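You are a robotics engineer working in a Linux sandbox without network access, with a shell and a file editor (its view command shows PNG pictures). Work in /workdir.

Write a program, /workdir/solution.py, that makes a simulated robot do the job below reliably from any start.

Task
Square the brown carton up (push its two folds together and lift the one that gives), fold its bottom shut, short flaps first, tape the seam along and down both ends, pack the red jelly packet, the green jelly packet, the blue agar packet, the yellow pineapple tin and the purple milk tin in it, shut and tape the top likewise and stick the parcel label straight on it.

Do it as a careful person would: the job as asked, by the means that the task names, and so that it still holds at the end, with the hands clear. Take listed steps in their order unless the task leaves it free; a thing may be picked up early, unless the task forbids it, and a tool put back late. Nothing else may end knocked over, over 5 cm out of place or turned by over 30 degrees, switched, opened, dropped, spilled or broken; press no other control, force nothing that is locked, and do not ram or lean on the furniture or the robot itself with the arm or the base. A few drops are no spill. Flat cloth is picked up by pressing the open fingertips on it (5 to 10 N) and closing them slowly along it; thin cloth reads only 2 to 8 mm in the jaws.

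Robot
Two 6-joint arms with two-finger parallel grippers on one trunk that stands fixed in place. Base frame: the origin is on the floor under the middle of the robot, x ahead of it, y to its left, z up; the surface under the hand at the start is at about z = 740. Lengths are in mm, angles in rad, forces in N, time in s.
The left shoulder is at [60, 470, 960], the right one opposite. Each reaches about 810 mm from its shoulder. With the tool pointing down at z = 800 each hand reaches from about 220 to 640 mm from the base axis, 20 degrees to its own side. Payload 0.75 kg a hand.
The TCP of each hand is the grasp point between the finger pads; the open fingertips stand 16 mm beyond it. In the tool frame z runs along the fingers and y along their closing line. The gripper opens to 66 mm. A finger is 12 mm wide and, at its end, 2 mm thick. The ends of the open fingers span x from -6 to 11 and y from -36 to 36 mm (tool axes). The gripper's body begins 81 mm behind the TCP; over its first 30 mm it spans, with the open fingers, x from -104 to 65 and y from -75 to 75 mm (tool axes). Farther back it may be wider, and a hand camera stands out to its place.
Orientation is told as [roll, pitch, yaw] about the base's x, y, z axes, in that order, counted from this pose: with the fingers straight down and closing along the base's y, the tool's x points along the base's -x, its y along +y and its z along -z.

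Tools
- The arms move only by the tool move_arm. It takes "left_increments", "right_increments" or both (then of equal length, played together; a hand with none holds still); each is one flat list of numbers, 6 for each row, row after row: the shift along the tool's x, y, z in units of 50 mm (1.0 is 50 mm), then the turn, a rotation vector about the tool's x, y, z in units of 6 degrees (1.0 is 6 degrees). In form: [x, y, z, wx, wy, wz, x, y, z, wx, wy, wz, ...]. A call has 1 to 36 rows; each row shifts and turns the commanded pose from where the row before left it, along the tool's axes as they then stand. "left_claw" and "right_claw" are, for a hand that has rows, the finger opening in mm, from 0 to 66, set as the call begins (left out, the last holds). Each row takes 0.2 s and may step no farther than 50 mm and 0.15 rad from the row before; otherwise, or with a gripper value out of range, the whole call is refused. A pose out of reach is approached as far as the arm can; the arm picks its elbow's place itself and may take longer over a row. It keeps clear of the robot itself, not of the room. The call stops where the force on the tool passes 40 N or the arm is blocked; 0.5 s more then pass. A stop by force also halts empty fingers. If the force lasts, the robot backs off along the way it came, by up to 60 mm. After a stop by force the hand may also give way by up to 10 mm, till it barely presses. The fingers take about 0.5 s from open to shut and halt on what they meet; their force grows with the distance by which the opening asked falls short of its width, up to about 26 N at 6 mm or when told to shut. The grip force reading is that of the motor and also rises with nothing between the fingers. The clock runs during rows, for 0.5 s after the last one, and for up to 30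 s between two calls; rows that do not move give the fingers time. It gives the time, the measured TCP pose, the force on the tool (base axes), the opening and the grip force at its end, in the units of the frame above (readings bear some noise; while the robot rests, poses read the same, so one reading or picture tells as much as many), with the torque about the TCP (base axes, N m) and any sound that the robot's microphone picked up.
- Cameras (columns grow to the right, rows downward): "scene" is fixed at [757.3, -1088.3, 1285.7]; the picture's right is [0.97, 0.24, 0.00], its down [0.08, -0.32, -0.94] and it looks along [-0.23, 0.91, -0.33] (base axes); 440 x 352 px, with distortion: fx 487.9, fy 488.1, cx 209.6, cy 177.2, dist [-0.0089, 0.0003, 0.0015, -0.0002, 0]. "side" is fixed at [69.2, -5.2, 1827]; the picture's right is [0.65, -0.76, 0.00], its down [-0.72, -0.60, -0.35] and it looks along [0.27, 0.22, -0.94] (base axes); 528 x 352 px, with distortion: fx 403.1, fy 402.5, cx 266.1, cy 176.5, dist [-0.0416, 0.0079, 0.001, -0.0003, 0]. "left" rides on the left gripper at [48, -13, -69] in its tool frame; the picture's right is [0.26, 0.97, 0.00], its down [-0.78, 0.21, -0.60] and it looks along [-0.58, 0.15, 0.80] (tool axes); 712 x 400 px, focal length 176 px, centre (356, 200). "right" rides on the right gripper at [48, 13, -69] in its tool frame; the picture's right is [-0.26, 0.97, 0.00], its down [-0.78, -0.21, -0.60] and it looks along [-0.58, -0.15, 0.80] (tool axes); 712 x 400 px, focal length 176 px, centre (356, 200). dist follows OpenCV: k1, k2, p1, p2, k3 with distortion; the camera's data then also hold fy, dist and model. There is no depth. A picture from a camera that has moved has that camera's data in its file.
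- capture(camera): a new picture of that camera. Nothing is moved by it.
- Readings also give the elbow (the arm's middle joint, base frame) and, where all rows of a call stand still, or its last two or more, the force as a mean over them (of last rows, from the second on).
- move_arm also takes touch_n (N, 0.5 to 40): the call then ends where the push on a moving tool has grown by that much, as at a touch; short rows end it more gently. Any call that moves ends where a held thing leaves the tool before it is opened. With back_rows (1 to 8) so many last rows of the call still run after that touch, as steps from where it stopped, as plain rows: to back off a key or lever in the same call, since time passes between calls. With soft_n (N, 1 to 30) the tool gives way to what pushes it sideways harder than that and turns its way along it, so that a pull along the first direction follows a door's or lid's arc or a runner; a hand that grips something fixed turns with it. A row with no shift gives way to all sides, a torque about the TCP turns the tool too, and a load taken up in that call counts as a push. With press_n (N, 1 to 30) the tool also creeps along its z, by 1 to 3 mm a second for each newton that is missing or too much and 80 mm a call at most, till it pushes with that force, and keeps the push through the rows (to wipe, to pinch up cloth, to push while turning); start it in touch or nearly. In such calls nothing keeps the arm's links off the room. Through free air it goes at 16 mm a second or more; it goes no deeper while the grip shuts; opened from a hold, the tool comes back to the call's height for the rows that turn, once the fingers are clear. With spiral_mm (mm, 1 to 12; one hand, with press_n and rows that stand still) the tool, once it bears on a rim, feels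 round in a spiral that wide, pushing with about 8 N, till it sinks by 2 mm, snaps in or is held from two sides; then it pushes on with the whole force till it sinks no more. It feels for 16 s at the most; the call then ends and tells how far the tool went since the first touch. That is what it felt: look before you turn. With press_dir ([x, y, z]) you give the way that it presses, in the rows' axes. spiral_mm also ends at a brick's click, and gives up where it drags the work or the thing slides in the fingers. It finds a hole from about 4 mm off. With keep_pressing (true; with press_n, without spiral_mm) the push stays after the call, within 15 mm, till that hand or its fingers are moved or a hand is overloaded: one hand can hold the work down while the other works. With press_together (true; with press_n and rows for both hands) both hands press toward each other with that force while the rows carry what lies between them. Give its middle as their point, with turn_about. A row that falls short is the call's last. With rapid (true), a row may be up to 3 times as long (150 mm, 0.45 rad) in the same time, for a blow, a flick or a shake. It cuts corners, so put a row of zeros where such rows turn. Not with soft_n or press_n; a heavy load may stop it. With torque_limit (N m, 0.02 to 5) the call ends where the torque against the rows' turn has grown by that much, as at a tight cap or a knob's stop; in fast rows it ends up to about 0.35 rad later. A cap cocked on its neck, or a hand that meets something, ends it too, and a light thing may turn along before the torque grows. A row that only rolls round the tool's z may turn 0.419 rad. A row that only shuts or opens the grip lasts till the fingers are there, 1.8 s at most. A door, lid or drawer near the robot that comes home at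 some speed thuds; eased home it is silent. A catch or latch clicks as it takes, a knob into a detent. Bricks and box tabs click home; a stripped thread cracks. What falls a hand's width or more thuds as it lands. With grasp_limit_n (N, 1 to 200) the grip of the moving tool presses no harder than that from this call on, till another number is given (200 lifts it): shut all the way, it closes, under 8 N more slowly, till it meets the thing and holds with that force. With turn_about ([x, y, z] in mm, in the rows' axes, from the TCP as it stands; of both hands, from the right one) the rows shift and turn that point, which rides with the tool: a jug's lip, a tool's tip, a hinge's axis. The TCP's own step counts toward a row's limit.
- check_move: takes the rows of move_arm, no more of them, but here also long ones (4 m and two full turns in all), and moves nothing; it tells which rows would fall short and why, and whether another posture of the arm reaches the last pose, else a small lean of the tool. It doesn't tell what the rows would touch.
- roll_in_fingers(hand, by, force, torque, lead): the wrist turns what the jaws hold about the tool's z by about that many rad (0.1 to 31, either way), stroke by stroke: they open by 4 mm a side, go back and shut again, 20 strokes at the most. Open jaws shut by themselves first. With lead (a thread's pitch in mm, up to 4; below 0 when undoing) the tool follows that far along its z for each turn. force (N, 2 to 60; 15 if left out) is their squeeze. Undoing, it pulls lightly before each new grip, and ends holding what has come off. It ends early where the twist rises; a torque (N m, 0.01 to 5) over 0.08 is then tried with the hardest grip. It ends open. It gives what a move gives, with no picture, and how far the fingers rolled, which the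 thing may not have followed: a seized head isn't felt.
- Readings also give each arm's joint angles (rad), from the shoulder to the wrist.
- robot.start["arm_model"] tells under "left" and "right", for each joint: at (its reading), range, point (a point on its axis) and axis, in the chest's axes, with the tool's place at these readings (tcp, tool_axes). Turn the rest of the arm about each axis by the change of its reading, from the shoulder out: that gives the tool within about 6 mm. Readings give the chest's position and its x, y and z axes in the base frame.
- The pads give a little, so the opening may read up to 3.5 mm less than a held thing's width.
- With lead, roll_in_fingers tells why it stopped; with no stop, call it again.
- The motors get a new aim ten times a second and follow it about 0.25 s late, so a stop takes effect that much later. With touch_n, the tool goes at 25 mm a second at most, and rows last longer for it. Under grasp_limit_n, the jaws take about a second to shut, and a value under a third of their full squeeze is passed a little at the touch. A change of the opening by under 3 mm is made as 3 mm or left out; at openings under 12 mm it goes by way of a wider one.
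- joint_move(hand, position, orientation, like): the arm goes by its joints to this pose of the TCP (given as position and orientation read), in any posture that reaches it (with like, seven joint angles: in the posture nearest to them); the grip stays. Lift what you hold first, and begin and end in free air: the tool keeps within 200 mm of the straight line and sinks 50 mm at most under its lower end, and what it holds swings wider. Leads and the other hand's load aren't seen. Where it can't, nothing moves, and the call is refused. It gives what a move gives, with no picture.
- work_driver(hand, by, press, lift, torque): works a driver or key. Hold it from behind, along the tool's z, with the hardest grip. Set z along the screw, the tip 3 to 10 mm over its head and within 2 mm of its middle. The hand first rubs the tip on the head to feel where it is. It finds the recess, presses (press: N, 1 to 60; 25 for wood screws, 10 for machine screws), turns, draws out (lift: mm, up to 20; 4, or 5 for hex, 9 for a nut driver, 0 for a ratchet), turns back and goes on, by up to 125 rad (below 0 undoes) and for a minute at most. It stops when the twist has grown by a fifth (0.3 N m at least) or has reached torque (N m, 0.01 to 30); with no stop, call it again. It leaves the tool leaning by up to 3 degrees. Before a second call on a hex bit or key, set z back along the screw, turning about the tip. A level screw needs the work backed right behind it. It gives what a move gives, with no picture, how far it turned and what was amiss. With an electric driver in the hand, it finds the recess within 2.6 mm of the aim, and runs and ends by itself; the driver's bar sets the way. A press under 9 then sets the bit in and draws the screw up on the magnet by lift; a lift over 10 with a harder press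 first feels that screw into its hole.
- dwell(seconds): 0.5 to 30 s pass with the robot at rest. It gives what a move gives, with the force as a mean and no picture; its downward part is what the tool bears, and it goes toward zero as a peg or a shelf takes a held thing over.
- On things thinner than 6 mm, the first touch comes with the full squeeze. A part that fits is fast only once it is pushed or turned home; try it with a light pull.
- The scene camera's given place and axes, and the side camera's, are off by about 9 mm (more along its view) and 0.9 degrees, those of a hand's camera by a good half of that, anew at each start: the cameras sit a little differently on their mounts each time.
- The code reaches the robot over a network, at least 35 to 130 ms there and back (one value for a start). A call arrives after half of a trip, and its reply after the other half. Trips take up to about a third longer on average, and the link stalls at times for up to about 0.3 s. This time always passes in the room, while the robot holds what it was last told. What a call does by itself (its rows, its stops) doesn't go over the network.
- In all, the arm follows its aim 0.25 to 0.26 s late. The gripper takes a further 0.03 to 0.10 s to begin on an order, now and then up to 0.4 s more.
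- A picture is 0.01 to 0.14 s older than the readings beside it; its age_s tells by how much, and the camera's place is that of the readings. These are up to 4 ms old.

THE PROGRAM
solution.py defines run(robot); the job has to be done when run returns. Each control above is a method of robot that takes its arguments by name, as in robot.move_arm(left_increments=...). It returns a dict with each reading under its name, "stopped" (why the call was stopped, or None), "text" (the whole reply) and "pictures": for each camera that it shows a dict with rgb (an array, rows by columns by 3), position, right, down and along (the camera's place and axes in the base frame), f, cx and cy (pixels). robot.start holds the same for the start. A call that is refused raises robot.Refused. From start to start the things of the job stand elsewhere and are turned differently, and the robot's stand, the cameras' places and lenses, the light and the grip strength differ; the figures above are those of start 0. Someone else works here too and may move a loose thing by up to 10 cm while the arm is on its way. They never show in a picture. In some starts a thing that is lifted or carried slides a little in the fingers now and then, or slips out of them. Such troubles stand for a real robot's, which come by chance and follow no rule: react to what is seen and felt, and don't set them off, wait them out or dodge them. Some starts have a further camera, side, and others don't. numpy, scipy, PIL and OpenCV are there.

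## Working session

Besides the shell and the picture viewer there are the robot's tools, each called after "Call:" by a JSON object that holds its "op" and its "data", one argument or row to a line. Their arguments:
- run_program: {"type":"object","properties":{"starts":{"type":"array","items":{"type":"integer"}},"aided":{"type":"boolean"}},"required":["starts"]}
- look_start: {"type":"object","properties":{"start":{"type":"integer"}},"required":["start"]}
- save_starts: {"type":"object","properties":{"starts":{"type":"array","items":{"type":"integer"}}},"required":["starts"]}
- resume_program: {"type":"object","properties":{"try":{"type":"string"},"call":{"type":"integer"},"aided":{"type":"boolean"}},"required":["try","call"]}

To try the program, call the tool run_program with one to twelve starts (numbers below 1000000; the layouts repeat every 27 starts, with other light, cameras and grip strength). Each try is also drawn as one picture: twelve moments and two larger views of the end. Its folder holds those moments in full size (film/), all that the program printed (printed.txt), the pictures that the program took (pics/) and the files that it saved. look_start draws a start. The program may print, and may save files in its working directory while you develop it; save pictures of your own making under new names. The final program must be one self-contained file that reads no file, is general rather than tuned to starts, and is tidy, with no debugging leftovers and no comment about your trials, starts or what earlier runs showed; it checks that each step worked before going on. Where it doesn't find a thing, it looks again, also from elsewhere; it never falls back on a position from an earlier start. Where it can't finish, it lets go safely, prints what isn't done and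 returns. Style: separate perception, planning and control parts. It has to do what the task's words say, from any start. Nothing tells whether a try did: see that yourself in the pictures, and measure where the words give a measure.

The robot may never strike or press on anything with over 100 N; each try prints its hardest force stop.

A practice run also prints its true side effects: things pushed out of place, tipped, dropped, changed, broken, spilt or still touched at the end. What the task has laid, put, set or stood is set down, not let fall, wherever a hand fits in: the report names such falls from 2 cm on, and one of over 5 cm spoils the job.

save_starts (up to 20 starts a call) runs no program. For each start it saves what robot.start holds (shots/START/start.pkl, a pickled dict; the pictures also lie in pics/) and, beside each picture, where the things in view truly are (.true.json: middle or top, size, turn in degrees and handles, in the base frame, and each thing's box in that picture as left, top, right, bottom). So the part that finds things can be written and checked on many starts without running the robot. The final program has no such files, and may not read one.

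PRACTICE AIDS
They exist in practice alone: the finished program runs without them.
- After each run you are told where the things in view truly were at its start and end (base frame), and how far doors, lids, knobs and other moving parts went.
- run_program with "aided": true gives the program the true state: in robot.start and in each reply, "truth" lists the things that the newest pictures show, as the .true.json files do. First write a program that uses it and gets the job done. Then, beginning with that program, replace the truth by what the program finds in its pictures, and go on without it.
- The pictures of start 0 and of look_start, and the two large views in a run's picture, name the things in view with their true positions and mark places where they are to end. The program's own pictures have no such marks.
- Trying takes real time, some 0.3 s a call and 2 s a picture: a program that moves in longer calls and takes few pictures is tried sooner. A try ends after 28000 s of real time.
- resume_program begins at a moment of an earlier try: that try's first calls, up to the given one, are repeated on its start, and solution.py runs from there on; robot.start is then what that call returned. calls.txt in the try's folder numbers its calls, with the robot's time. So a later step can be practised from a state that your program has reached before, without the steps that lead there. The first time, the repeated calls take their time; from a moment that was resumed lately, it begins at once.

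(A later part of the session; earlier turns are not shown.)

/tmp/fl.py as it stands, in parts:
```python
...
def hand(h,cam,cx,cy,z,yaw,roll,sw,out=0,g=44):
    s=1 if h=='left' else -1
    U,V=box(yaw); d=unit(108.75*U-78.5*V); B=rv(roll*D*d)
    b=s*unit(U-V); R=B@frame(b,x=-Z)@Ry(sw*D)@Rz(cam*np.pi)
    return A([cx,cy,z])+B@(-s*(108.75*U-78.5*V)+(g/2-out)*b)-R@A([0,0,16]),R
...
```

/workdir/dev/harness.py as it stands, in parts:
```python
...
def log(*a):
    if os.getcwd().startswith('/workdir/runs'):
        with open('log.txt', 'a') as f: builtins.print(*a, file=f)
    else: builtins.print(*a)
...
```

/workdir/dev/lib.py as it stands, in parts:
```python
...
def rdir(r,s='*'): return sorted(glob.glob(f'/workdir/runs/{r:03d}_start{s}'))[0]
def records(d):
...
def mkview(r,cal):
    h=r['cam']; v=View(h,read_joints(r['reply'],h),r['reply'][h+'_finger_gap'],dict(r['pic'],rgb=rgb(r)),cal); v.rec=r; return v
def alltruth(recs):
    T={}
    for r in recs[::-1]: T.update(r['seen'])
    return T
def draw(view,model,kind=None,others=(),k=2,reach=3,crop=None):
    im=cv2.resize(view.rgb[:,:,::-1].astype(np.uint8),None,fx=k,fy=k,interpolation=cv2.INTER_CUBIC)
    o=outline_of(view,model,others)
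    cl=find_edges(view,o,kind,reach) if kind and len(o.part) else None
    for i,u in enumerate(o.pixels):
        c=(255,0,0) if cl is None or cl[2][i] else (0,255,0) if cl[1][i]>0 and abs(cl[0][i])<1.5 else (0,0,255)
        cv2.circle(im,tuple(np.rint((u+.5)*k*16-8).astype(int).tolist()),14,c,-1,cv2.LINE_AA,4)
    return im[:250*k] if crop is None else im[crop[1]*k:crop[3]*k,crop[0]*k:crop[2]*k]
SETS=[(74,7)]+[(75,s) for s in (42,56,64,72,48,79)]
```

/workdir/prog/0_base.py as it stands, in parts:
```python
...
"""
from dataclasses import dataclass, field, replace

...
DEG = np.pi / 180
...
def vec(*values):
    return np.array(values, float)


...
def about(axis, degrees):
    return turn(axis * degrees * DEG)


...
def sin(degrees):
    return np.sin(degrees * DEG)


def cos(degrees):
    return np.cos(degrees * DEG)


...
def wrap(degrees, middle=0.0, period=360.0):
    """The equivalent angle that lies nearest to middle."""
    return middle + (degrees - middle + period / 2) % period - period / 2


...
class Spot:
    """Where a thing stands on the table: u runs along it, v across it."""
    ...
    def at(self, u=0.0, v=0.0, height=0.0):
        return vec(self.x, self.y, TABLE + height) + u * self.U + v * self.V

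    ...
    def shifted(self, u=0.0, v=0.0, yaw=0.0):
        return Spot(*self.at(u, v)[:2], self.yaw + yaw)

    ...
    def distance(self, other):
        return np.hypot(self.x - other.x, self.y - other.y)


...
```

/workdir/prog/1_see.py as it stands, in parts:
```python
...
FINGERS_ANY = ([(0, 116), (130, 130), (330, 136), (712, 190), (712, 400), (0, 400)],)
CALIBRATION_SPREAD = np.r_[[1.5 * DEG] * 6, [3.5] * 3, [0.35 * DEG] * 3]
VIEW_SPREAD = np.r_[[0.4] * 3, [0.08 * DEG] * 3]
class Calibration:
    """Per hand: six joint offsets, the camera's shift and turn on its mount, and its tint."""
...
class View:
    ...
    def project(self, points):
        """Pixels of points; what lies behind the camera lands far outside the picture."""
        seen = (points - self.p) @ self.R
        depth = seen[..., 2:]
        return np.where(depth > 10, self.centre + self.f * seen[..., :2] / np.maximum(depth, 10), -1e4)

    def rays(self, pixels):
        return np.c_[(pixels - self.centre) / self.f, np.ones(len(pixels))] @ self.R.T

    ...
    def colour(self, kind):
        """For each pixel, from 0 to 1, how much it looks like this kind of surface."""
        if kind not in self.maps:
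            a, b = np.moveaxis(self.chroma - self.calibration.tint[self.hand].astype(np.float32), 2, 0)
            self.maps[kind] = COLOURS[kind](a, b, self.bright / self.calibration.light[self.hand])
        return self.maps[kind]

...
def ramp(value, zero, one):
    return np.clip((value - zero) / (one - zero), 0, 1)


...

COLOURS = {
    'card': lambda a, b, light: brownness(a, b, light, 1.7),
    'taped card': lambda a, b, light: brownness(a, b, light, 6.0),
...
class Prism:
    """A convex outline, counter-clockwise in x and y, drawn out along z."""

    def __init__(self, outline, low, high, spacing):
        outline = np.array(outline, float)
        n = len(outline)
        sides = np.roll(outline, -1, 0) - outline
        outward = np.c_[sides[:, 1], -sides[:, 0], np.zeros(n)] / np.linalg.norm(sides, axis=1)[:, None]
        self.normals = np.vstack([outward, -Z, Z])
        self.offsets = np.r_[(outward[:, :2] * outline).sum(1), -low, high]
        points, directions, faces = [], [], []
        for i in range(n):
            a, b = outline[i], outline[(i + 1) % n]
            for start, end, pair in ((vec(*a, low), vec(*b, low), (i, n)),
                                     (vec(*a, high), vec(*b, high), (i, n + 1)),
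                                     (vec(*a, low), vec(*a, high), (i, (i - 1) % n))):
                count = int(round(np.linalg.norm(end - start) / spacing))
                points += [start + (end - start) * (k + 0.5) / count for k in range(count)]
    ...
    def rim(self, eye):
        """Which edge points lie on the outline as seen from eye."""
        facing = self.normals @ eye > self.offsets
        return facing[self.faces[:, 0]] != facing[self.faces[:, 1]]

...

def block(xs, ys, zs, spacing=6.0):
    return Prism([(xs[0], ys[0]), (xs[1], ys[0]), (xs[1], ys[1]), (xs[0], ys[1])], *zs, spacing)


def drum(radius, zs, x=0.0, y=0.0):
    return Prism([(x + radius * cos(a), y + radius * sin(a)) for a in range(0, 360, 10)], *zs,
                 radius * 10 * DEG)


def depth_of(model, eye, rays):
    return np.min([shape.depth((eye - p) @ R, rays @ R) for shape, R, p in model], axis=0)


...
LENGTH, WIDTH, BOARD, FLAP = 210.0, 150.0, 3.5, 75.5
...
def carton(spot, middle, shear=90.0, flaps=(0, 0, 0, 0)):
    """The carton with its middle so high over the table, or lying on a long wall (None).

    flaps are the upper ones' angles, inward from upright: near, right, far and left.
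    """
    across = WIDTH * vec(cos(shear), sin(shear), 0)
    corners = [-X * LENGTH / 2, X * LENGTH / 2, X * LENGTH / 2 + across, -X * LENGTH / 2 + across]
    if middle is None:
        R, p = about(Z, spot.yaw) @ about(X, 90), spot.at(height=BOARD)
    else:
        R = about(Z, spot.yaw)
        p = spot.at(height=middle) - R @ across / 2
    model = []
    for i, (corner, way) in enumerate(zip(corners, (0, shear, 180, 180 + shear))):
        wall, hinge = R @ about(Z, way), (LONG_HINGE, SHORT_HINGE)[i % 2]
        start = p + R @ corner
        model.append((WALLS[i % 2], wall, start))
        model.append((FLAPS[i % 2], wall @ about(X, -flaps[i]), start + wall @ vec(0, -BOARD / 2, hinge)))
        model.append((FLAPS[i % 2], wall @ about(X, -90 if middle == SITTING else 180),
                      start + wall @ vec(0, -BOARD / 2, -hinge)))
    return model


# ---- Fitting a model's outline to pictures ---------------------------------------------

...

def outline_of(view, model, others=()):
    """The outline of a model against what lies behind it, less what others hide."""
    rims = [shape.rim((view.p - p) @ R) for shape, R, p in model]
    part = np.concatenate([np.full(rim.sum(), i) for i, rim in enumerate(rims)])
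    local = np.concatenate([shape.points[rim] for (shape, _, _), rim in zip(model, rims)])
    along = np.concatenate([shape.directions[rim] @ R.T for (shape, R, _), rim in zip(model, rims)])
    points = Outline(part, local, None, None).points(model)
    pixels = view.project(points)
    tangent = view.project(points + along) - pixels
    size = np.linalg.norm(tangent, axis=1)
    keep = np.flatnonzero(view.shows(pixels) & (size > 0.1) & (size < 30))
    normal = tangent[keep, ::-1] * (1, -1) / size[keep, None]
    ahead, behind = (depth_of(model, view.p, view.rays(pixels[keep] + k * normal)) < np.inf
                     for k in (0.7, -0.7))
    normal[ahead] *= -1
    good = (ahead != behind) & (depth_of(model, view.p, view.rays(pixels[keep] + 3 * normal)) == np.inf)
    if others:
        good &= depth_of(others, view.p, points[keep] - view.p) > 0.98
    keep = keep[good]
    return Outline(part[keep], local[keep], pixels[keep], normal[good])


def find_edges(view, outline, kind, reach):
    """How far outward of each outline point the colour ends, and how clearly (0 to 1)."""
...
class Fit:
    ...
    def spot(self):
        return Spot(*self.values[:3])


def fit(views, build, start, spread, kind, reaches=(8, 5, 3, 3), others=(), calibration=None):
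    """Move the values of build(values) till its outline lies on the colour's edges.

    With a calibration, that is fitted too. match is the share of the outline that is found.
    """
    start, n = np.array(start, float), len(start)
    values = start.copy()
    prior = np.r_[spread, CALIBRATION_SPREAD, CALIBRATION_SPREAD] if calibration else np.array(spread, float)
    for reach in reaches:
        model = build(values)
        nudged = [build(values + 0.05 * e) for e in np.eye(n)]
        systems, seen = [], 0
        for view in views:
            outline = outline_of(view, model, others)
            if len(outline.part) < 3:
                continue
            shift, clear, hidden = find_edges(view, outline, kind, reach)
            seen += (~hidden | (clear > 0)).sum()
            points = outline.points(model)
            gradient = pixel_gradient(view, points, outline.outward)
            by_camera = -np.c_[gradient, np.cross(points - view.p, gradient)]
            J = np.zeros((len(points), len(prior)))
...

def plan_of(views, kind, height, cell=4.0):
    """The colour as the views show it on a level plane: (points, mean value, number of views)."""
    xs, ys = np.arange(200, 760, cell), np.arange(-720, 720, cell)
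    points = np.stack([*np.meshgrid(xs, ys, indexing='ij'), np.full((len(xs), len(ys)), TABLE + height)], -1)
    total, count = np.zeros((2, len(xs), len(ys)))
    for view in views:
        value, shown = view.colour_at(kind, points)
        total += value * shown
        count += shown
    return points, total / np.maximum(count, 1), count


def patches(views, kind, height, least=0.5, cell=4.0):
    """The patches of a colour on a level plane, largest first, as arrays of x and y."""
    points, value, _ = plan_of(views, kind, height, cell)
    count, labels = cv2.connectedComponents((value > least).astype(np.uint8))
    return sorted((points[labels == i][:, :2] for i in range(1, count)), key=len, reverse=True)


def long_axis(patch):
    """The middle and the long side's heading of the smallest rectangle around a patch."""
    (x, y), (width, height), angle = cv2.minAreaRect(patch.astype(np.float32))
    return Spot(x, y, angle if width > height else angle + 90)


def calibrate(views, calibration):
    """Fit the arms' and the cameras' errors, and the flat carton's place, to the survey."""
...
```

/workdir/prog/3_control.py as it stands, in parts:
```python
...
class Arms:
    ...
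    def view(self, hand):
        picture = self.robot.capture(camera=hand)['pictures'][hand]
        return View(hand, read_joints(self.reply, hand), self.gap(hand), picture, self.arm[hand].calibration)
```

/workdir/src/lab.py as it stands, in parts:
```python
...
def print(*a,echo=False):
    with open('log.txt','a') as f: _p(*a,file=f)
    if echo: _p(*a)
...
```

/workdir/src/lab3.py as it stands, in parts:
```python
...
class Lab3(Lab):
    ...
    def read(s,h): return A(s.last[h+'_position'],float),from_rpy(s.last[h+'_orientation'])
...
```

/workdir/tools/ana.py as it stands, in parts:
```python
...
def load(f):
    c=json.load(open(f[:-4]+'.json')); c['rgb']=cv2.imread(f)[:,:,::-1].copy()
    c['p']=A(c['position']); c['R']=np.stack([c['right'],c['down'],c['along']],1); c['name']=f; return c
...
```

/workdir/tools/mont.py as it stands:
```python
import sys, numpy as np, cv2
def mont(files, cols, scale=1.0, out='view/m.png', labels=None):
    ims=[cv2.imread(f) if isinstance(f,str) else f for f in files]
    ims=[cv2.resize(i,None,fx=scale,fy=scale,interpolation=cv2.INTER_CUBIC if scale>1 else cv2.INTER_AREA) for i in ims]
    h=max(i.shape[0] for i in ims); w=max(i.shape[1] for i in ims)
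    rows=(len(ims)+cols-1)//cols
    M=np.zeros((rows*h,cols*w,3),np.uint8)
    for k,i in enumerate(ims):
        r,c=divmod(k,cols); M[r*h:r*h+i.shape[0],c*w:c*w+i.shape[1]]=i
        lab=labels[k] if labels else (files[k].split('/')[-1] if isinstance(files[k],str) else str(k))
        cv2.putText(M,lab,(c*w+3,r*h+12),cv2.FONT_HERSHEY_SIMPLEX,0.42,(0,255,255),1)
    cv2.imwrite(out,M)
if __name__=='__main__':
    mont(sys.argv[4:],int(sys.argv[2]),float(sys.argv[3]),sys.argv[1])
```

View /workdir/view/a.png

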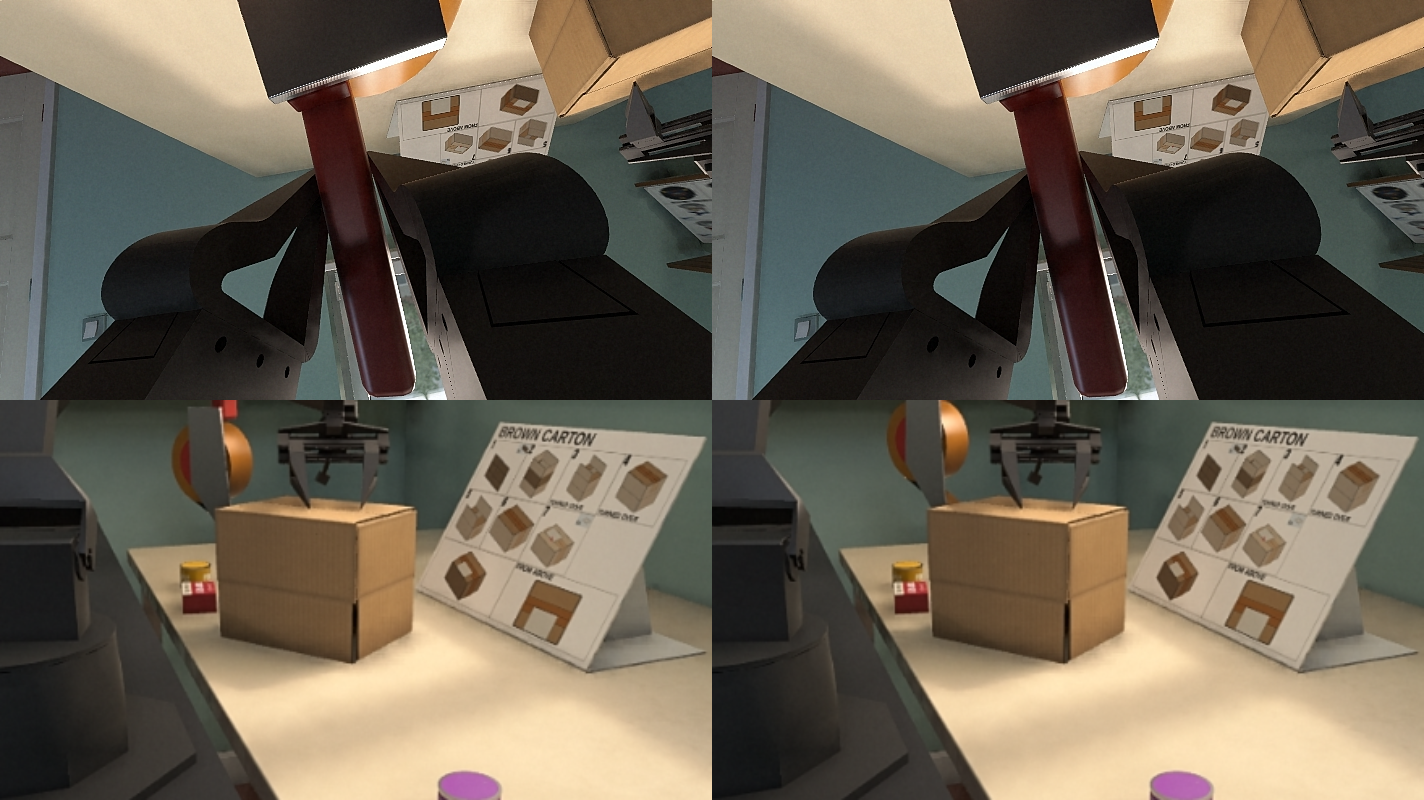

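```bash
cd /workdir && python3 - <<'E'
p='prog/1_see.py'; s=open(p).read()
s=s.replace("CALIBRATION_SPREAD = np.r_[[1.5 * DEG] * 6, [3.5] * 3, [0.35 * DEG] * 3]","CALIBRATION_SPREAD = np.r_[[0.6 * DEG] * 3, [2 * DEG] * 3, [4.0] * 3, [0.35 * DEG] * 3]")
s=s.replace("""            self.maps[kind] = COLOURS[kind](a, b, self.bright / self.calibration.light[self.hand])
        return""","""            value = COLOURS[kind](a, b, self.bright / self.calibration.light[self.hand]).astype(np.float32)
            if kind in PRINTED:
                value = cv2.morphologyEx(value, cv2.MORPH_CLOSE, np.ones((5, 5), np.uint8))
            self.maps[kind] = value
        return""")
s=s.replace("""COLOURS = {
""","""def hue(direction, width, weak, strong):
    \"\"\"A colour that lies within width degrees of a direction in the plane of a and b.\"\"\"
    def likeness(a, b, light):
        along, off = a * cos(direction) + b * sin(direction), b * cos(direction) - a * sin(direction)
        return (ramp(along, weak, strong) * ramp(np.abs(off) - along * np.tan(width * DEG), 0.08, 0.02)
                * ramp(light, 0.05, 0.1))
    return likeness


PRINTED = ('red', 'green', 'blue', 'label')
COLOURS = {
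    'gun': hue(-6, 14, 0.15, 0.45),
    'red': hue(-14, 14, 0.15, 0.5),
    'green': hue(142, 22, 0.1, 0.35),
    'blue': hue(240, 16, 0.25, 0.45),
    'yellow': hue(79, 10, 0.2, 0.5),
    'purple': hue(-62, 20, 0.15, 0.35),
    'label': lambda a, b, light: ramp(light, 0.38, 0.6) * ramp(a + b, -0.06, -0.14) * ramp(np.hypot(a, b), 0.4, 0.3),
""")
s=s.replace("spot.at(height=BOARD)","spot.at(height=BOARD + 1)")
open(p,'w').write(s)
E
cat > /tmp/t7.py <<'E'
exec(open('/workdir/dev/lib.py').read())
def handle(w=10,h=14,c=2.5): return Prism([(w,c-h),(w,h-c),(w-c,h),(c-w,h),(-w,h-c),(-w,c-h),(c-w,-h),(w-c,-h)],-153,-18,6.)
ALONG=np.column_stack([Y,Z,X])
def gun(v):
    S=Spot(*v[:3]); R=about(Z,S.yaw)
    return [(handle(),R@ALONG,S.at(v[3],-17+v[4],29+v[5])),(drum(36.5,(0,.5)),R,S.at(39+v[6],11+v[7],55+v[8]))]
ims=[]
for run,s in SETS:
    R=records(rdir(run,s)); T=alltruth(R); cal=Calibration()
    V=[mkview(r,cal) for r in R if r['tag']=='survey']; f=calibrate(V,cal); pickle.dump(cal.__dict__,open(f'/tmp/cal{s}.pkl','wb'))
    t=T['red tape gun']; V=[mkview(r,cal) for r in R if r['tag'] in('gun','survey') and r['cam']=='right']
    f=fit(V,gun,(*t['centre'][:2],t['yaw'],0,0,0,0,0,0),(.001,.001,.001,9,9,9,9,9,9),'gun')
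    print(s,'gun',f.values[3:],'%.2f'%f.match,end=' ')
    if s in(42,72): ims+=[draw(v,gun(f.values),'gun',k=1) for v in V[-2:]]
    for tag,n,r0 in (('purple','purple milk tin',21.5),('yellow','yellow pineapple tin',23.5)):
        t=T[n]; V=[mkview(r,cal) for r in R if r['tag']==tag]
        m=lambda v:[(drum(r0,(-.5,0)),np.eye(3),vec(v[0],v[1],740+v[2]))]
        f=fit(V,m,(*t['centre'][:2],t['size'][2]),(9,9,9),tag); print(tag,f.values-np.r_[t['centre'][:2],t['size'][2]],'%.2f'%f.match,end=' ')
    print()
mont(ims,2,1,'/workdir/view/a.png',['']*6)
E
python3 /tmp/t7.py
```

```text
7 gun [ 0.08  1.13  3.59  0.41  0.62 -0.19] 0.84 purple [4.34 1.99 0.79] 1.00 yellow [ 1.26 -1.57 -5.08] 1.00 
42 gun [-0.07  3.8   2.94  1.96  3.45 -0.16] 0.87 purple [5.71 5.24 1.33] 1.00 yellow [-1.67  0.43 -4.57] 1.00 
56 gun [-4.18  2.66  3.2  -2.49  0.87  0.23] 0.85 purple [1.26 2.73 0.91] 1.00 yellow [ 2.53 -1.31 -5.15] 1.00 
64 gun [0.48 5.49 3.7  2.32 5.48 1.15] 0.89 purple [5.99 6.81 1.77] 1.00 yellow [-0.68  1.38 -4.6 ] 1.00 
72 gun [-3.53  3.02  2.7  -1.04  1.67 -0.39] 0.84 purple [ 1.81  4.33 -0.01] 1.00 yellow [ 1.25 -0.32 -4.55] 1.00 
48 gun [-5.5   2.83  1.44 -4.71  1.93 -0.59] 0.88 purple [-0.84  2.01 -0.64] 1.00 yellow [-6.19 -0.7  -4.34] 1.00 
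79 gun [-2.89  3.22  3.36 -2.17  2.97  0.63] 0.89 purple [1.2  2.97 0.47] 1.00 yellow [-4.07 -0.33 -3.21] 1.00 
```

View /workdir/view/a.png

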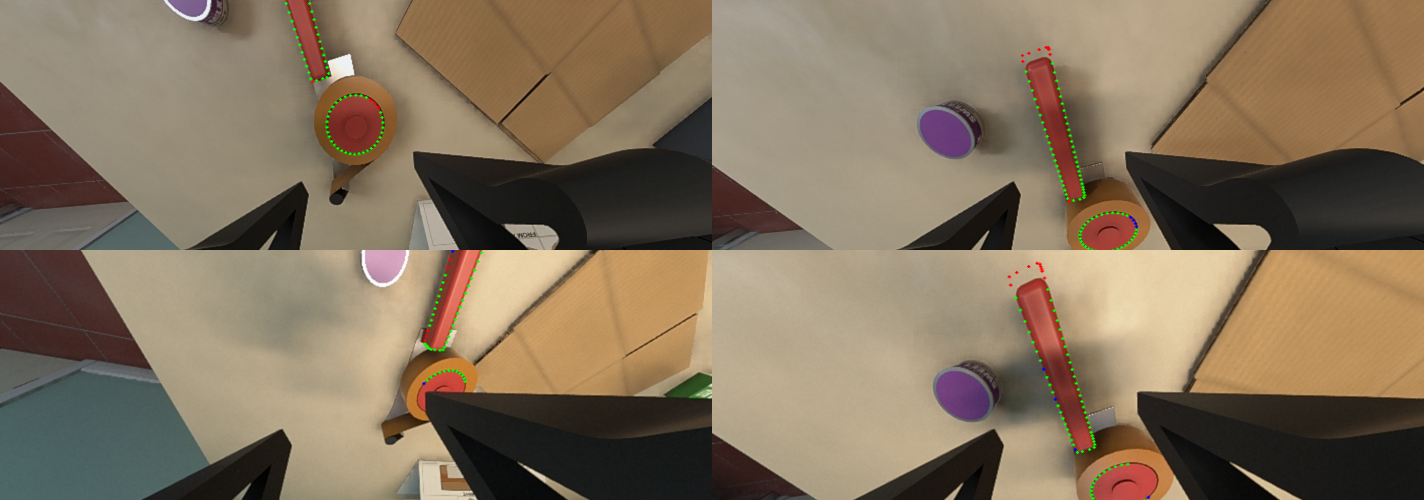

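```bash
cd /workdir && cat > /tmp/t8.py <<'E'
exec(open('/workdir/dev/lib.py').read())
def handle(w,h,c,lo,hi): return Prism([(w,c-h),(w,h-c),(w-c,h),(c-w,h),(-w,h-c),(-w,c-h),(c-w,-h),(w-c,-h)],lo,hi,6.)
ALONG=np.column_stack([Y,Z,X])
HS=[handle(8,11,2.5,lo,hi) for lo,hi in((-147,-60),(-100,-18))]
def gun(v):
    S=Spot(*v[:3]); R=about(Z,S.yaw)
    return [(HS[i],R@ALONG,S.at(v[3+i],-17+j*(2+v[5]),29+k*3+v[6+(k>0)])) for i in(0,1) for j in(-1,1) for k in(-1,1)]+[(drum(36.5,(0,.5)),R,S.at(39,11+v[8],55))]
def packet(L,W,H,st):
    sh=[block((-L/2,L/2),(st,W/2),(H-.5,H),3),block((-L/2,-L/2+.5),(-W/2,W/2),(0,H),3),block((L/2-.5,L/2),(-W/2,W/2),(0,H),3)]
    return lambda v:[(s,about(Z,v[2]),vec(v[0],v[1],740)) for s in sh]
ims=[]
for run,s in SETS:
    R=records(rdir(run,s)); T=alltruth(R); cal=Calibration(); cal.__dict__=pickle.load(open(f'/tmp/cal{s}.pkl','rb'))
    t=T['red tape gun']; V=[mkview(r,cal) for r in R if r['tag'] in('gun','survey') and r['cam']=='right']
    f=fit(V,gun,(*t['centre'][:2],t['yaw'],0,0,0,0,0,0),(9,9,3,5,5,3,5,5,3),'gun')
    print(s,'gun',f.values[2:],'%.2f'%f.match,end=' ')
    t=T['yellow pineapple tin']; V=[mkview(r,cal) for r in R if r['tag']=='yellow']
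    m=lambda v:[(drum(22.7,(-.5,0)),np.eye(3),vec(v[0],v[1],740+v[2]))]
    f=fit(V,m,(*t['centre'][:2],36),(9,9,9),'yellow'); print('y',f.values-np.r_[t['centre'][:2],36],end=' ')
    for tag,n in (('red','red jelly packet'),('green','green jelly packet'),('blue','blue agar packet')):
        t=T[n]; V=[mkview(r,cal) for r in R if r['tag']==tag]; L,W,H=t['size']
        m=packet(L,W,H,-W*.21); fs=[fit(V,m,(*t['centre'][:2],t['yaw']+k),(9,9,9),tag) for k in(0,180)]; f=max(fs,key=lambda f:f.match)
        print(tag[0],(f.values-np.r_[t['centre'][:2],t['yaw']]).round(0),'%.2f/%.2f'%(fs[0].match,fs[1].match),end=' ')
        if s==64: u=V[0].project(vec(*t['centre'])).astype(int); ims.append(draw(V[0],m(f.values),tag,k=3,crop=(u[0]-55,max(u[1]-55,0),u[0]+55,max(u[1]-55,0)+110)))
    t=T['parcel label']; V=[mkview(r,cal) for r in R if r['tag']=='label']
    m=lambda v:[(block((-38,38),(-57,57),(-.2,0),4),about(Z,v[2]),vec(v[0],v[1],740+v[3]))]
    if V:
      f=fit(V,m,(*t['centre'][:2],t['yaw'],75),(9,9,9,9),'label'); print('L',(f.values-np.r_[t['centre'][:2],t['yaw'],75]).round(0),'%.2f'%f.match,end='')
      if s==64: ims.append(cv2.resize(draw(V[0],m(f.values),'label',k=2,crop=(200,0,450,250)),(330,330)))
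    print()
mont(ims,4,1,'/workdir/view/a.png',['']*6)
E
python3 /tmp/t8.py
```

```text
7 gun [10.32 -1.98 -0.08  0.58 -2.26  0.56 -0.93] 0.90 y [0.29 0.44 0.51] r [ 1. -1. -0.] 0.78/0.45 g [ 0. -0.  0.] 0.78/0.47 b [-0.  0.  1.] 0.74/0.22 L [0. 1. 1. 1.] 0.75
42 gun [10.41 -1.72 -1.96  0.08 -1.1   2.88 -1.32] 0.97 y [-2.82  2.37  0.94] r [-2.  0.  0.] 0.76/0.42 g [-1.  1.  0.] 0.76/0.42 b [-3.  2.  1.] 0.74/0.71 L [-2.  4.  0.  3.] 0.97
56 gun [ 9.84 -1.33 -1.44  0.12 -1.58  2.98 -1.46] 0.96 y [1.88 0.39 0.03] r [ 2. -0.  0.] 0.64/0.28 g [ 2. -1.  0.] 0.77/0.38 b [2. 0. 0.] 0.66/0.25 L [ 2. -0.  0.  3.] 0.94
64 gun [10.24 -2.52 -1.66  0.22  0.63  1.85 -0.35] 0.95 y [-1.46  3.53  0.86] r [0. 1. 1.] 0.76/0.45 g [0. 4. 0.] 0.79/0.46 b [-1.  5.  1.] 0.67/0.58 L [-1.  6.  0.  2.] 0.98
72 gun [10.08 -0.92 -1.85  0.25 -0.83  2.56 -1.67] 0.98 y [0.55 1.7  0.72] r [-0.  1.  0.] 0.61/0.33 g [-0.  1.  0.] 0.78/0.43 b [ 0.  2. -0.] 0.71/0.22 L [ 2.  0. -0.  1.] 0.95
48 gun [10.37 -0.71 -0.72  0.22 -1.58  2.02 -1.71] 0.96 y [-6.99  1.15  1.27] r [-6. -2.  1.] 0.77/0.65 g [-7.  0.  0.] 0.81/0.66 b [-7.  1.  1.] 0.76/0.68 L [-7.  1.  1.  2.] 0.95
79 gun [10.42 -2.17 -0.6   0.47 -0.09  0.65 -0.76] 0.93 y [-4.67  1.59  2.13] r [-4.  2.  0.] 0.67/0.27 g [-4.  2.  0.] 0.81/0.47 b [-5.  2.  1.] 0.74/0.69 L [-4.  2.  1.  1.] 0.95
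```

View /workdir/view/a.png

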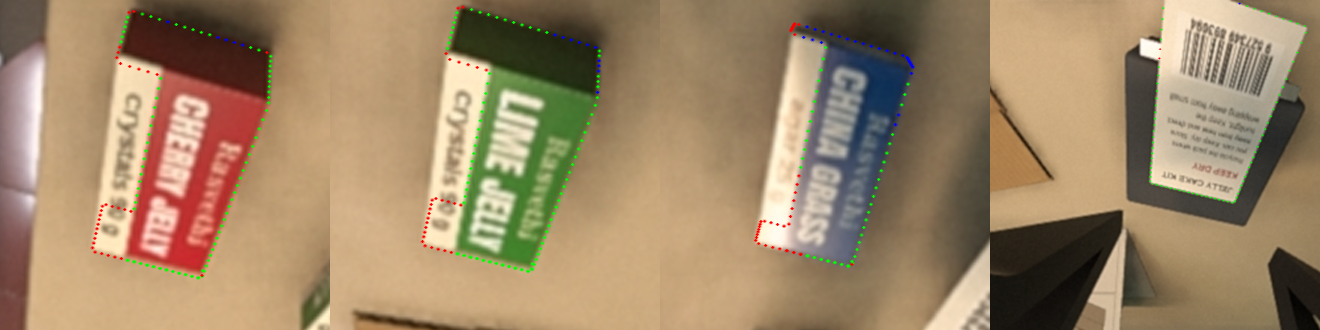

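```bash
cd /workdir && python3 - <<'E'
p='prog/1_see.py'; s=open(p).read()
s=s.replace('''    """A convex outline, counter-clockwise in x and y, drawn out along z."""

    def __init__(self, outline, low, high, spacing):
        outline = np.array(outline, float)
''','''    """A convex outline, counter-clockwise in x and y, drawn out along z.

    One that isn't coloured only hides what lies behind it.
    """

    def __init__(self, outline, low, high, spacing, coloured=True):
        self.coloured = coloured
        outline = np.array(outline, float)
''')
s=s.replace("return facing[self.faces[:, 0]] != facing[self.faces[:, 1]]","return (facing[self.faces[:, 0]] != facing[self.faces[:, 1]]) & self.coloured")
s=s.replace('''def block(xs, ys, zs, spacing=6.0):
    return Prism([(xs[0], ys[0]), (xs[1], ys[0]), (xs[1], ys[1]), (xs[0], ys[1])], *zs, spacing)


def drum(radius, zs, x=0.0, y=0.0):
    return Prism([(x + radius * cos(a), y + radius * sin(a)) for a in range(0, 360, 10)], *zs,
                 radius * 10 * DEG)
''','''def block(xs, ys, zs, spacing=6.0, coloured=True):
    corners = [(xs[0], ys[0]), (xs[1], ys[0]), (xs[1], ys[1]), (xs[0], ys[1])]
    return Prism(corners, *zs, spacing, coloured)


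def drum(radius, zs, x=0.0, y=0.0, coloured=True):
    corners = [(x + radius * cos(a), y + radius * sin(a)) for a in range(0, 360, 10)]
    return Prism(corners, *zs, radius * 10 * DEG, coloured)


def standing(shapes, spot, height=0.0):
    return [(shape, about(Z, spot.yaw), spot.at(height=height)) for shape in shapes]
''')
s=s.replace("def outline_of(view, model, others=()):","def outline_of(view, model):")
s=s.replace('''    """The outline of a model against what lies behind it, less what others hide."""
''','''    """The outline of a model's coloured parts, as far as it is in view."""
    coloured, others = ([piece for piece in model if piece[0].coloured == flag] for flag in (True, False))
''')
s=s.replace("depth_of(model, view.p, view.rays(pixels[keep] + k","depth_of(coloured, view.p, view.rays(pixels[keep] + k").replace("(depth_of(model, view.p, view.rays(pixels[keep] + 3","(depth_of(coloured, view.p, view.rays(pixels[keep] + 3")
s=s.replace("reaches=(8, 5, 3, 3), others=(), calibration","reaches=(8, 5, 3, 3), calibration").replace("outline_of(view, model, others)","outline_of(view, model)")
s=s.replace('''# ---- Fitting a model's outline''','''# The tape gun, in its own axes: x along the handle toward the roller, z along the roll's axle.
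GUN_END, GUN_AXIS, ROLLER = 153.0, 29.0, vec(141, -33, 0)
HANDLE = Prism([(10.2, -12), (10.2, 12), (7.5, 15), (-7.5, 15), (-10.2, 12), (-10.2, -12), (-7.5, -15),
                (7.5, -15)], -148.5, -19, 4.0)
GUN_PARTS = [drum(36.5, (25.5, 26), 39, 27), drum(53, (-25, 24), 39, 27, coloured=False),
             block((-40, 100), (-16, 46), (-29, -26), coloured=False)]


def gun(R, p):
    return [(HANDLE, R @ np.column_stack([Y, Z, X]), p)] + [(shape, R, p) for shape in GUN_PARTS]


def lying_gun(spot, flipped):
    """The gun with its roller ahead along the spot's u, or turned end over end."""
    return gun(about(Z, spot.yaw) @ about(Y, 180 * flipped), spot.at(height=GUN_AXIS))


@dataclass(frozen=True)
class Good:
    """A thing to be packed; a tin has the radius of its lid's coloured middle."""
    name: str
    length: float
    width: float
    height: float
    lid: float = 0.0

    @property
    def kind(self):
        return self.name.split()[0]

    def shapes(self):
        x, y, z = self.length / 2, self.width / 2, self.height
        if self.lid:
            return [drum(self.lid, (z - 0.5, z))]
        return [block((-x, x), (-0.42 * y, y), (z - 0.5, z), 3), block((-x, 0.5 - x), (-y, y), (0, z), 3),
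                block((x - 0.5, x), (-y, y), (0, z), 3),
                block((1 - x, x - 1), (1 - y, y - 1), (0, z - 1), coloured=False)]


GOODS = (Good('red jelly packet', 75, 50, 30), Good('green jelly packet', 75, 50, 30),
         Good('blue agar packet', 70, 42, 24), Good('yellow pineapple tin', 52, 52, 36, lid=22.7),
         Good('purple milk tin', 48, 48, 34, lid=21.5))
LABEL_LENGTH, LABEL_WIDTH, FEEDER = 114.0, 76.0, 75.0
LABEL = [block((-LABEL_LENGTH / 2, LABEL_LENGTH / 2), (-LABEL_WIDTH / 2, LABEL_WIDTH / 2), (-0.2, 0), 4)]


# ---- Fitting a model's outline''')
s=s.replace("def plan_of(views","""# ---- Finding things --------------------------------------------------------------------

def plan_of(views""")
s+='''

def best_fit(views, build, guesses, spread, kind, reaches=(12, 8, 5, 3, 3), least=0.6):
    """The best of the fits that begin at these guesses, or None where none is convincing."""
    fits = [fit(views, build, guess, spread, kind, reaches) for guess in guesses]
    fits = [f for f in fits if f.match >= least and f.count >= 20 and f.spread[:2].max() < 4]
    return max(fits, key=lambda f: f.match * f.count ** 0.2, default=None)


def candidates(views, kind, height, area, near):
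    \"\"\"The patches of about this area (mm2), the likeliest first; near limits the search.\"\"\"
    found = [(len(patch) * 4.0, long_axis(patch)) for patch in patches(views, kind, height, 0.4, cell=2.0)]
    found = [(abs(np.log(size / area)), spot) for size, spot in found
             if near is None or spot.distance(near) < SEARCH_RADIUS]
    return [spot for misfit, spot in sorted(found, key=lambda pair: pair[0])[:3] if misfit < 1.8]


def find_good(views, good, near=None, floor=0.0):
    shapes = good.shapes()
    spots = candidates(views, good.kind, floor + good.height, 0.7 * good.length * good.width, near)
    if not good.lid:
        spots = [spot.shifted(yaw=yaw).shifted(v=-0.15 * good.width) for spot in spots for yaw in (0, 180)]
    found = best_fit(views, lambda v: standing(shapes, Spot(*v), floor), map(astuple, spots), (20, 20, 20),
                     good.kind, (6, 4, 3, 3), least=0.55)
    return found and found.spot


def find_gun(views, flipped, near=None):
    spots = candidates(views, 'gun', GUN_AXIS + 8, 3200, near)
    spots = [replace(spot, yaw=wrap(spot.yaw, 0, 180)).shifted(u=-84 if flipped else 84) for spot in spots]
    found = best_fit(views, lambda v: lying_gun(Spot(*v), flipped), map(astuple, spots + [near] * bool(near)),
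                     (30, 30, 15), 'gun')
    return found and found.spot


def find_label(views, near=None):
    spots = candidates(views, 'label', FEEDER, LABEL_LENGTH * LABEL_WIDTH, near)
    found = best_fit(views, lambda v: standing(LABEL, Spot(*v), FEEDER),
                     [(spot.x, spot.y, wrap(spot.yaw, 0, 180)) for spot in spots], (20, 20, 15), 'label')
    return found and found.spot
'''
s=s.replace("def plan_of(views","SEARCH_RADIUS = 220.0\n\n\ndef plan_of(views")
open(p,'w').write(s)
p='prog/0_base.py'; s=open(p).read()
s=s.replace("import dataclass, field, replace","import astuple, dataclass, field, replace"); open(p,'w').write(s)
p='dev/lib.py'; s=open(p).read()
s=s.replace("others=(),","").replace("model,others)","model)"); open(p,'w').write(s)
E
cat > /tmp/t9.py <<'E'
exec(open('/workdir/dev/lib.py').read())
def err(f,t,dv=0,dy=0): 
    if not f: return 'NONE'
    S=Spot(*t['centre'][:2],t['yaw']+dy).shifted(v=dv); return '%.0f,%.0f,%.0f'%(f.x-S.x,f.y-S.y,wrap(f.yaw-S.yaw,0,180))
_bf=best_fit
def best_fit(*a,**k):
    f=_bf(*a,**k); print('(%.2f)'%f.match if f else '',end=''); return f
for run,s in SETS:
    R=records(rdir(run,s)); T=alltruth(R); cal=Calibration(); cal.__dict__=pickle.load(open(f'/tmp/cal{s}.pkl','rb'))
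    for tagged in (0,1):
        t0=time.time(); SV=[mkview(r,cal) for r in R if r['tag']=='survey']
        VV=lambda tag:[mkview(r,cal) for r in R if r['tag']==tag][:1] if tagged else SV
        near=lambda n:Spot(T[n]['centre'][0]+30,T[n]['centre'][1]+60,0) if tagged else None
        print(s,end=' ')
        print('gun',err(find_gun(VV('gun'),False,near('red tape gun')),T['red tape gun'],-17),end=' ')
        for g in GOODS: print(g.kind[0],err(find_good(VV(g.kind),g,near(g.name)),T[g.name]),end=' ')
        print('L',err(find_label(VV('label'),near('parcel label')),T['parcel label'],0,90),'%.0fs'%(time.time()-t0))
E
python3 /tmp/t9.py
```

```text
7 gun NONE (0.71)r 1,1,0 (0.79)g 1,1,1 (0.58)b -0,1,1 y NONE (0.73)p 4,2,-8 L NONE 9s
7 gun NONE (0.82)r 1,-1,-0 (0.81)g 0,0,0 (0.72)b -0,-1,0 (1.00)y 0,0,7 (1.00)p 5,2,45 L NONE 2s
42 gun NONE r NONE g NONE b NONE y NONE (0.84)p 5,6,-0 L NONE 7s
42 (0.99)gun 1,5,1 (0.80)r -2,1,0 (0.80)g -1,2,0 (0.77)b 10,5,1 (1.00)y -3,2,67 (1.00)p 6,5,-87 (0.97)L -1,4,1 2s
56 gun NONE r NONE g NONE b NONE y NONE (0.92)p 0,3,-25 (0.93)L 2,-0,0 8s
56 (0.98)gun -3,2,0 (0.72)r 2,-0,0 (0.83)g 2,-1,0 (0.65)b 2,-0,1 (1.00)y 2,1,-78 (1.00)p 2,3,21 (0.94)L 3,0,-0 2s
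64 gun NONE r NONE (0.81)g 0,5,1 (0.66)b -1,5,0 y NONE (0.88)p 5,6,-0 (0.92)L -1,6,0 8s
64 gun NONE (0.82)r 0,2,1 (0.87)g 0,5,1 (0.60)b -1,4,1 (1.00)y -1,3,-74 (1.00)p 6,7,45 (0.98)L -1,6,1 2s
72 gun NONE r NONE g NONE b NONE y NONE (0.94)p 2,4,-8 L NONE 8s
72 (0.95)gun -3,3,-0 (0.75)r 0,1,0 (0.85)g -0,1,0 (0.74)b 12,6,-0 (1.00)y 1,2,16 (1.00)p 2,4,-71 (0.95)L 2,1,-0 2s
48 gun NONE (0.76)r -6,1,1 g NONE b NONE y NONE (0.82)p -1,3,4 L NONE 8s
48 (0.96)gun -5,2,1 (0.77)r -6,-1,1 (0.89)g -7,1,-0 (0.80)b -7,-0,0 (1.00)y -7,1,-86 (1.00)p -1,2,-35 (0.65)L 17,-6,1 2s
79 gun NONE (0.70)r -4,2,1 (0.79)g -3,3,0 (0.61)b -4,1,1 (0.78)y -4,1,-5 (0.92)p 1,4,-22 L NONE 8s
79 (0.96)gun -2,3,1 (0.77)r -4,2,1 (0.88)g -4,2,0 (0.80)b -4,1,1 (1.00)y -4,1,74 (1.00)p 1,3,74 (0.95)L -4,2,1 2s
```

```bash
cd /workdir && cat > /tmp/t10.py <<'E'
exec(open('/workdir/dev/lib.py').read())
ims=[]
for run,s in (SETS[1],SETS[4]):
    R=records(rdir(run,s)); T=alltruth(R); cal=Calibration(); cal.__dict__=pickle.load(open(f'/tmp/cal{s}.pkl','rb'))
    SV=[mkview(r,cal) for r in R if r['tag']=='survey']
    for kinds in ((('blue',24),('green',30),('red',30)),(('label',75),('yellow',36),('gun',37))):
        im=np.stack([plan_of(SV,k,h,2.)[1] for k,h in kinds],-1); ims.append((im[::-1,::-1]*255).astype(np.uint8).copy())
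    for g in GOODS[:4]:
        t=T[g.name]; sh=g.shapes(); out=[]
        for v in SV:
            m=standing(sh,Spot(*t['centre'][:2],t['yaw'])); o=outline_of(v,m)
            if len(o.part)>10:
                sh_,cl,hid=find_edges(v,o,g.kind,3); out.append('%s%d:%d/%d'%(v.hand[0],np.linalg.norm(v.p-t['centre'])/10,((cl>0)&(abs(sh_)<1.5)).sum(),(~hid).sum()))
        print(s,g.kind,' '.join(out))
mont(ims,2,1,'/workdir/view/a.png',['']*6)
E
python3 /tmp/t10.py
```

```text
42 red r73:52/59 l43:80/122 l41:11/127 r87:83/112 l30:1/79 r91:81/98 r93:72/88 l27:1/109 r86:78/106 r88:73/83 r67:79/100
42 green l30:46/119 r68:13/21 l42:24/62 r62:4/22 l35:27/116 r80:75/96 l28:29/135 r86:64/84 r87:55/73 l22:9/24 r80:64/79 r84:51/79 r61:92/115 l30:18/24
42 blue l37:23/106 l54:1/38 r95:63/76 r102:37/66 r104:33/63 r96:41/61 r100:18/32 r76:75/89
42 yellow l50:13/36 r95:19/32 r100:18/31 r102:15/24 r95:16/32 r98:1/0 r75:25/36
72 red r71:54/103 l43:74/123 l38:98/128 r84:71/114 l27:88/120 r89:60/103 r91:78/109 l25:23/81 r84:81/108 r87:40/59 r65:68/110
72 green l30:93/129 r69:21/37 l44:41/64 l33:75/106 r80:80/90 l26:28/91 r86:55/82 r87:56/77 r81:55/47 r85:62/66 r62:80/108 l30:54/73
72 blue l35:64/81 l53:13/43 l37:0/2 r90:52/62 r98:23/59 r99:15/45 r92:25/54 r96:21/62 l49:6/13 r73:52/68 l35:21/20
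72 yellow r80:9/18 l50:21/36 r93:16/30 r98:18/31 r100:4/25 l29:12/9 r93:15/30 r96:11/20 r74:26/36
```

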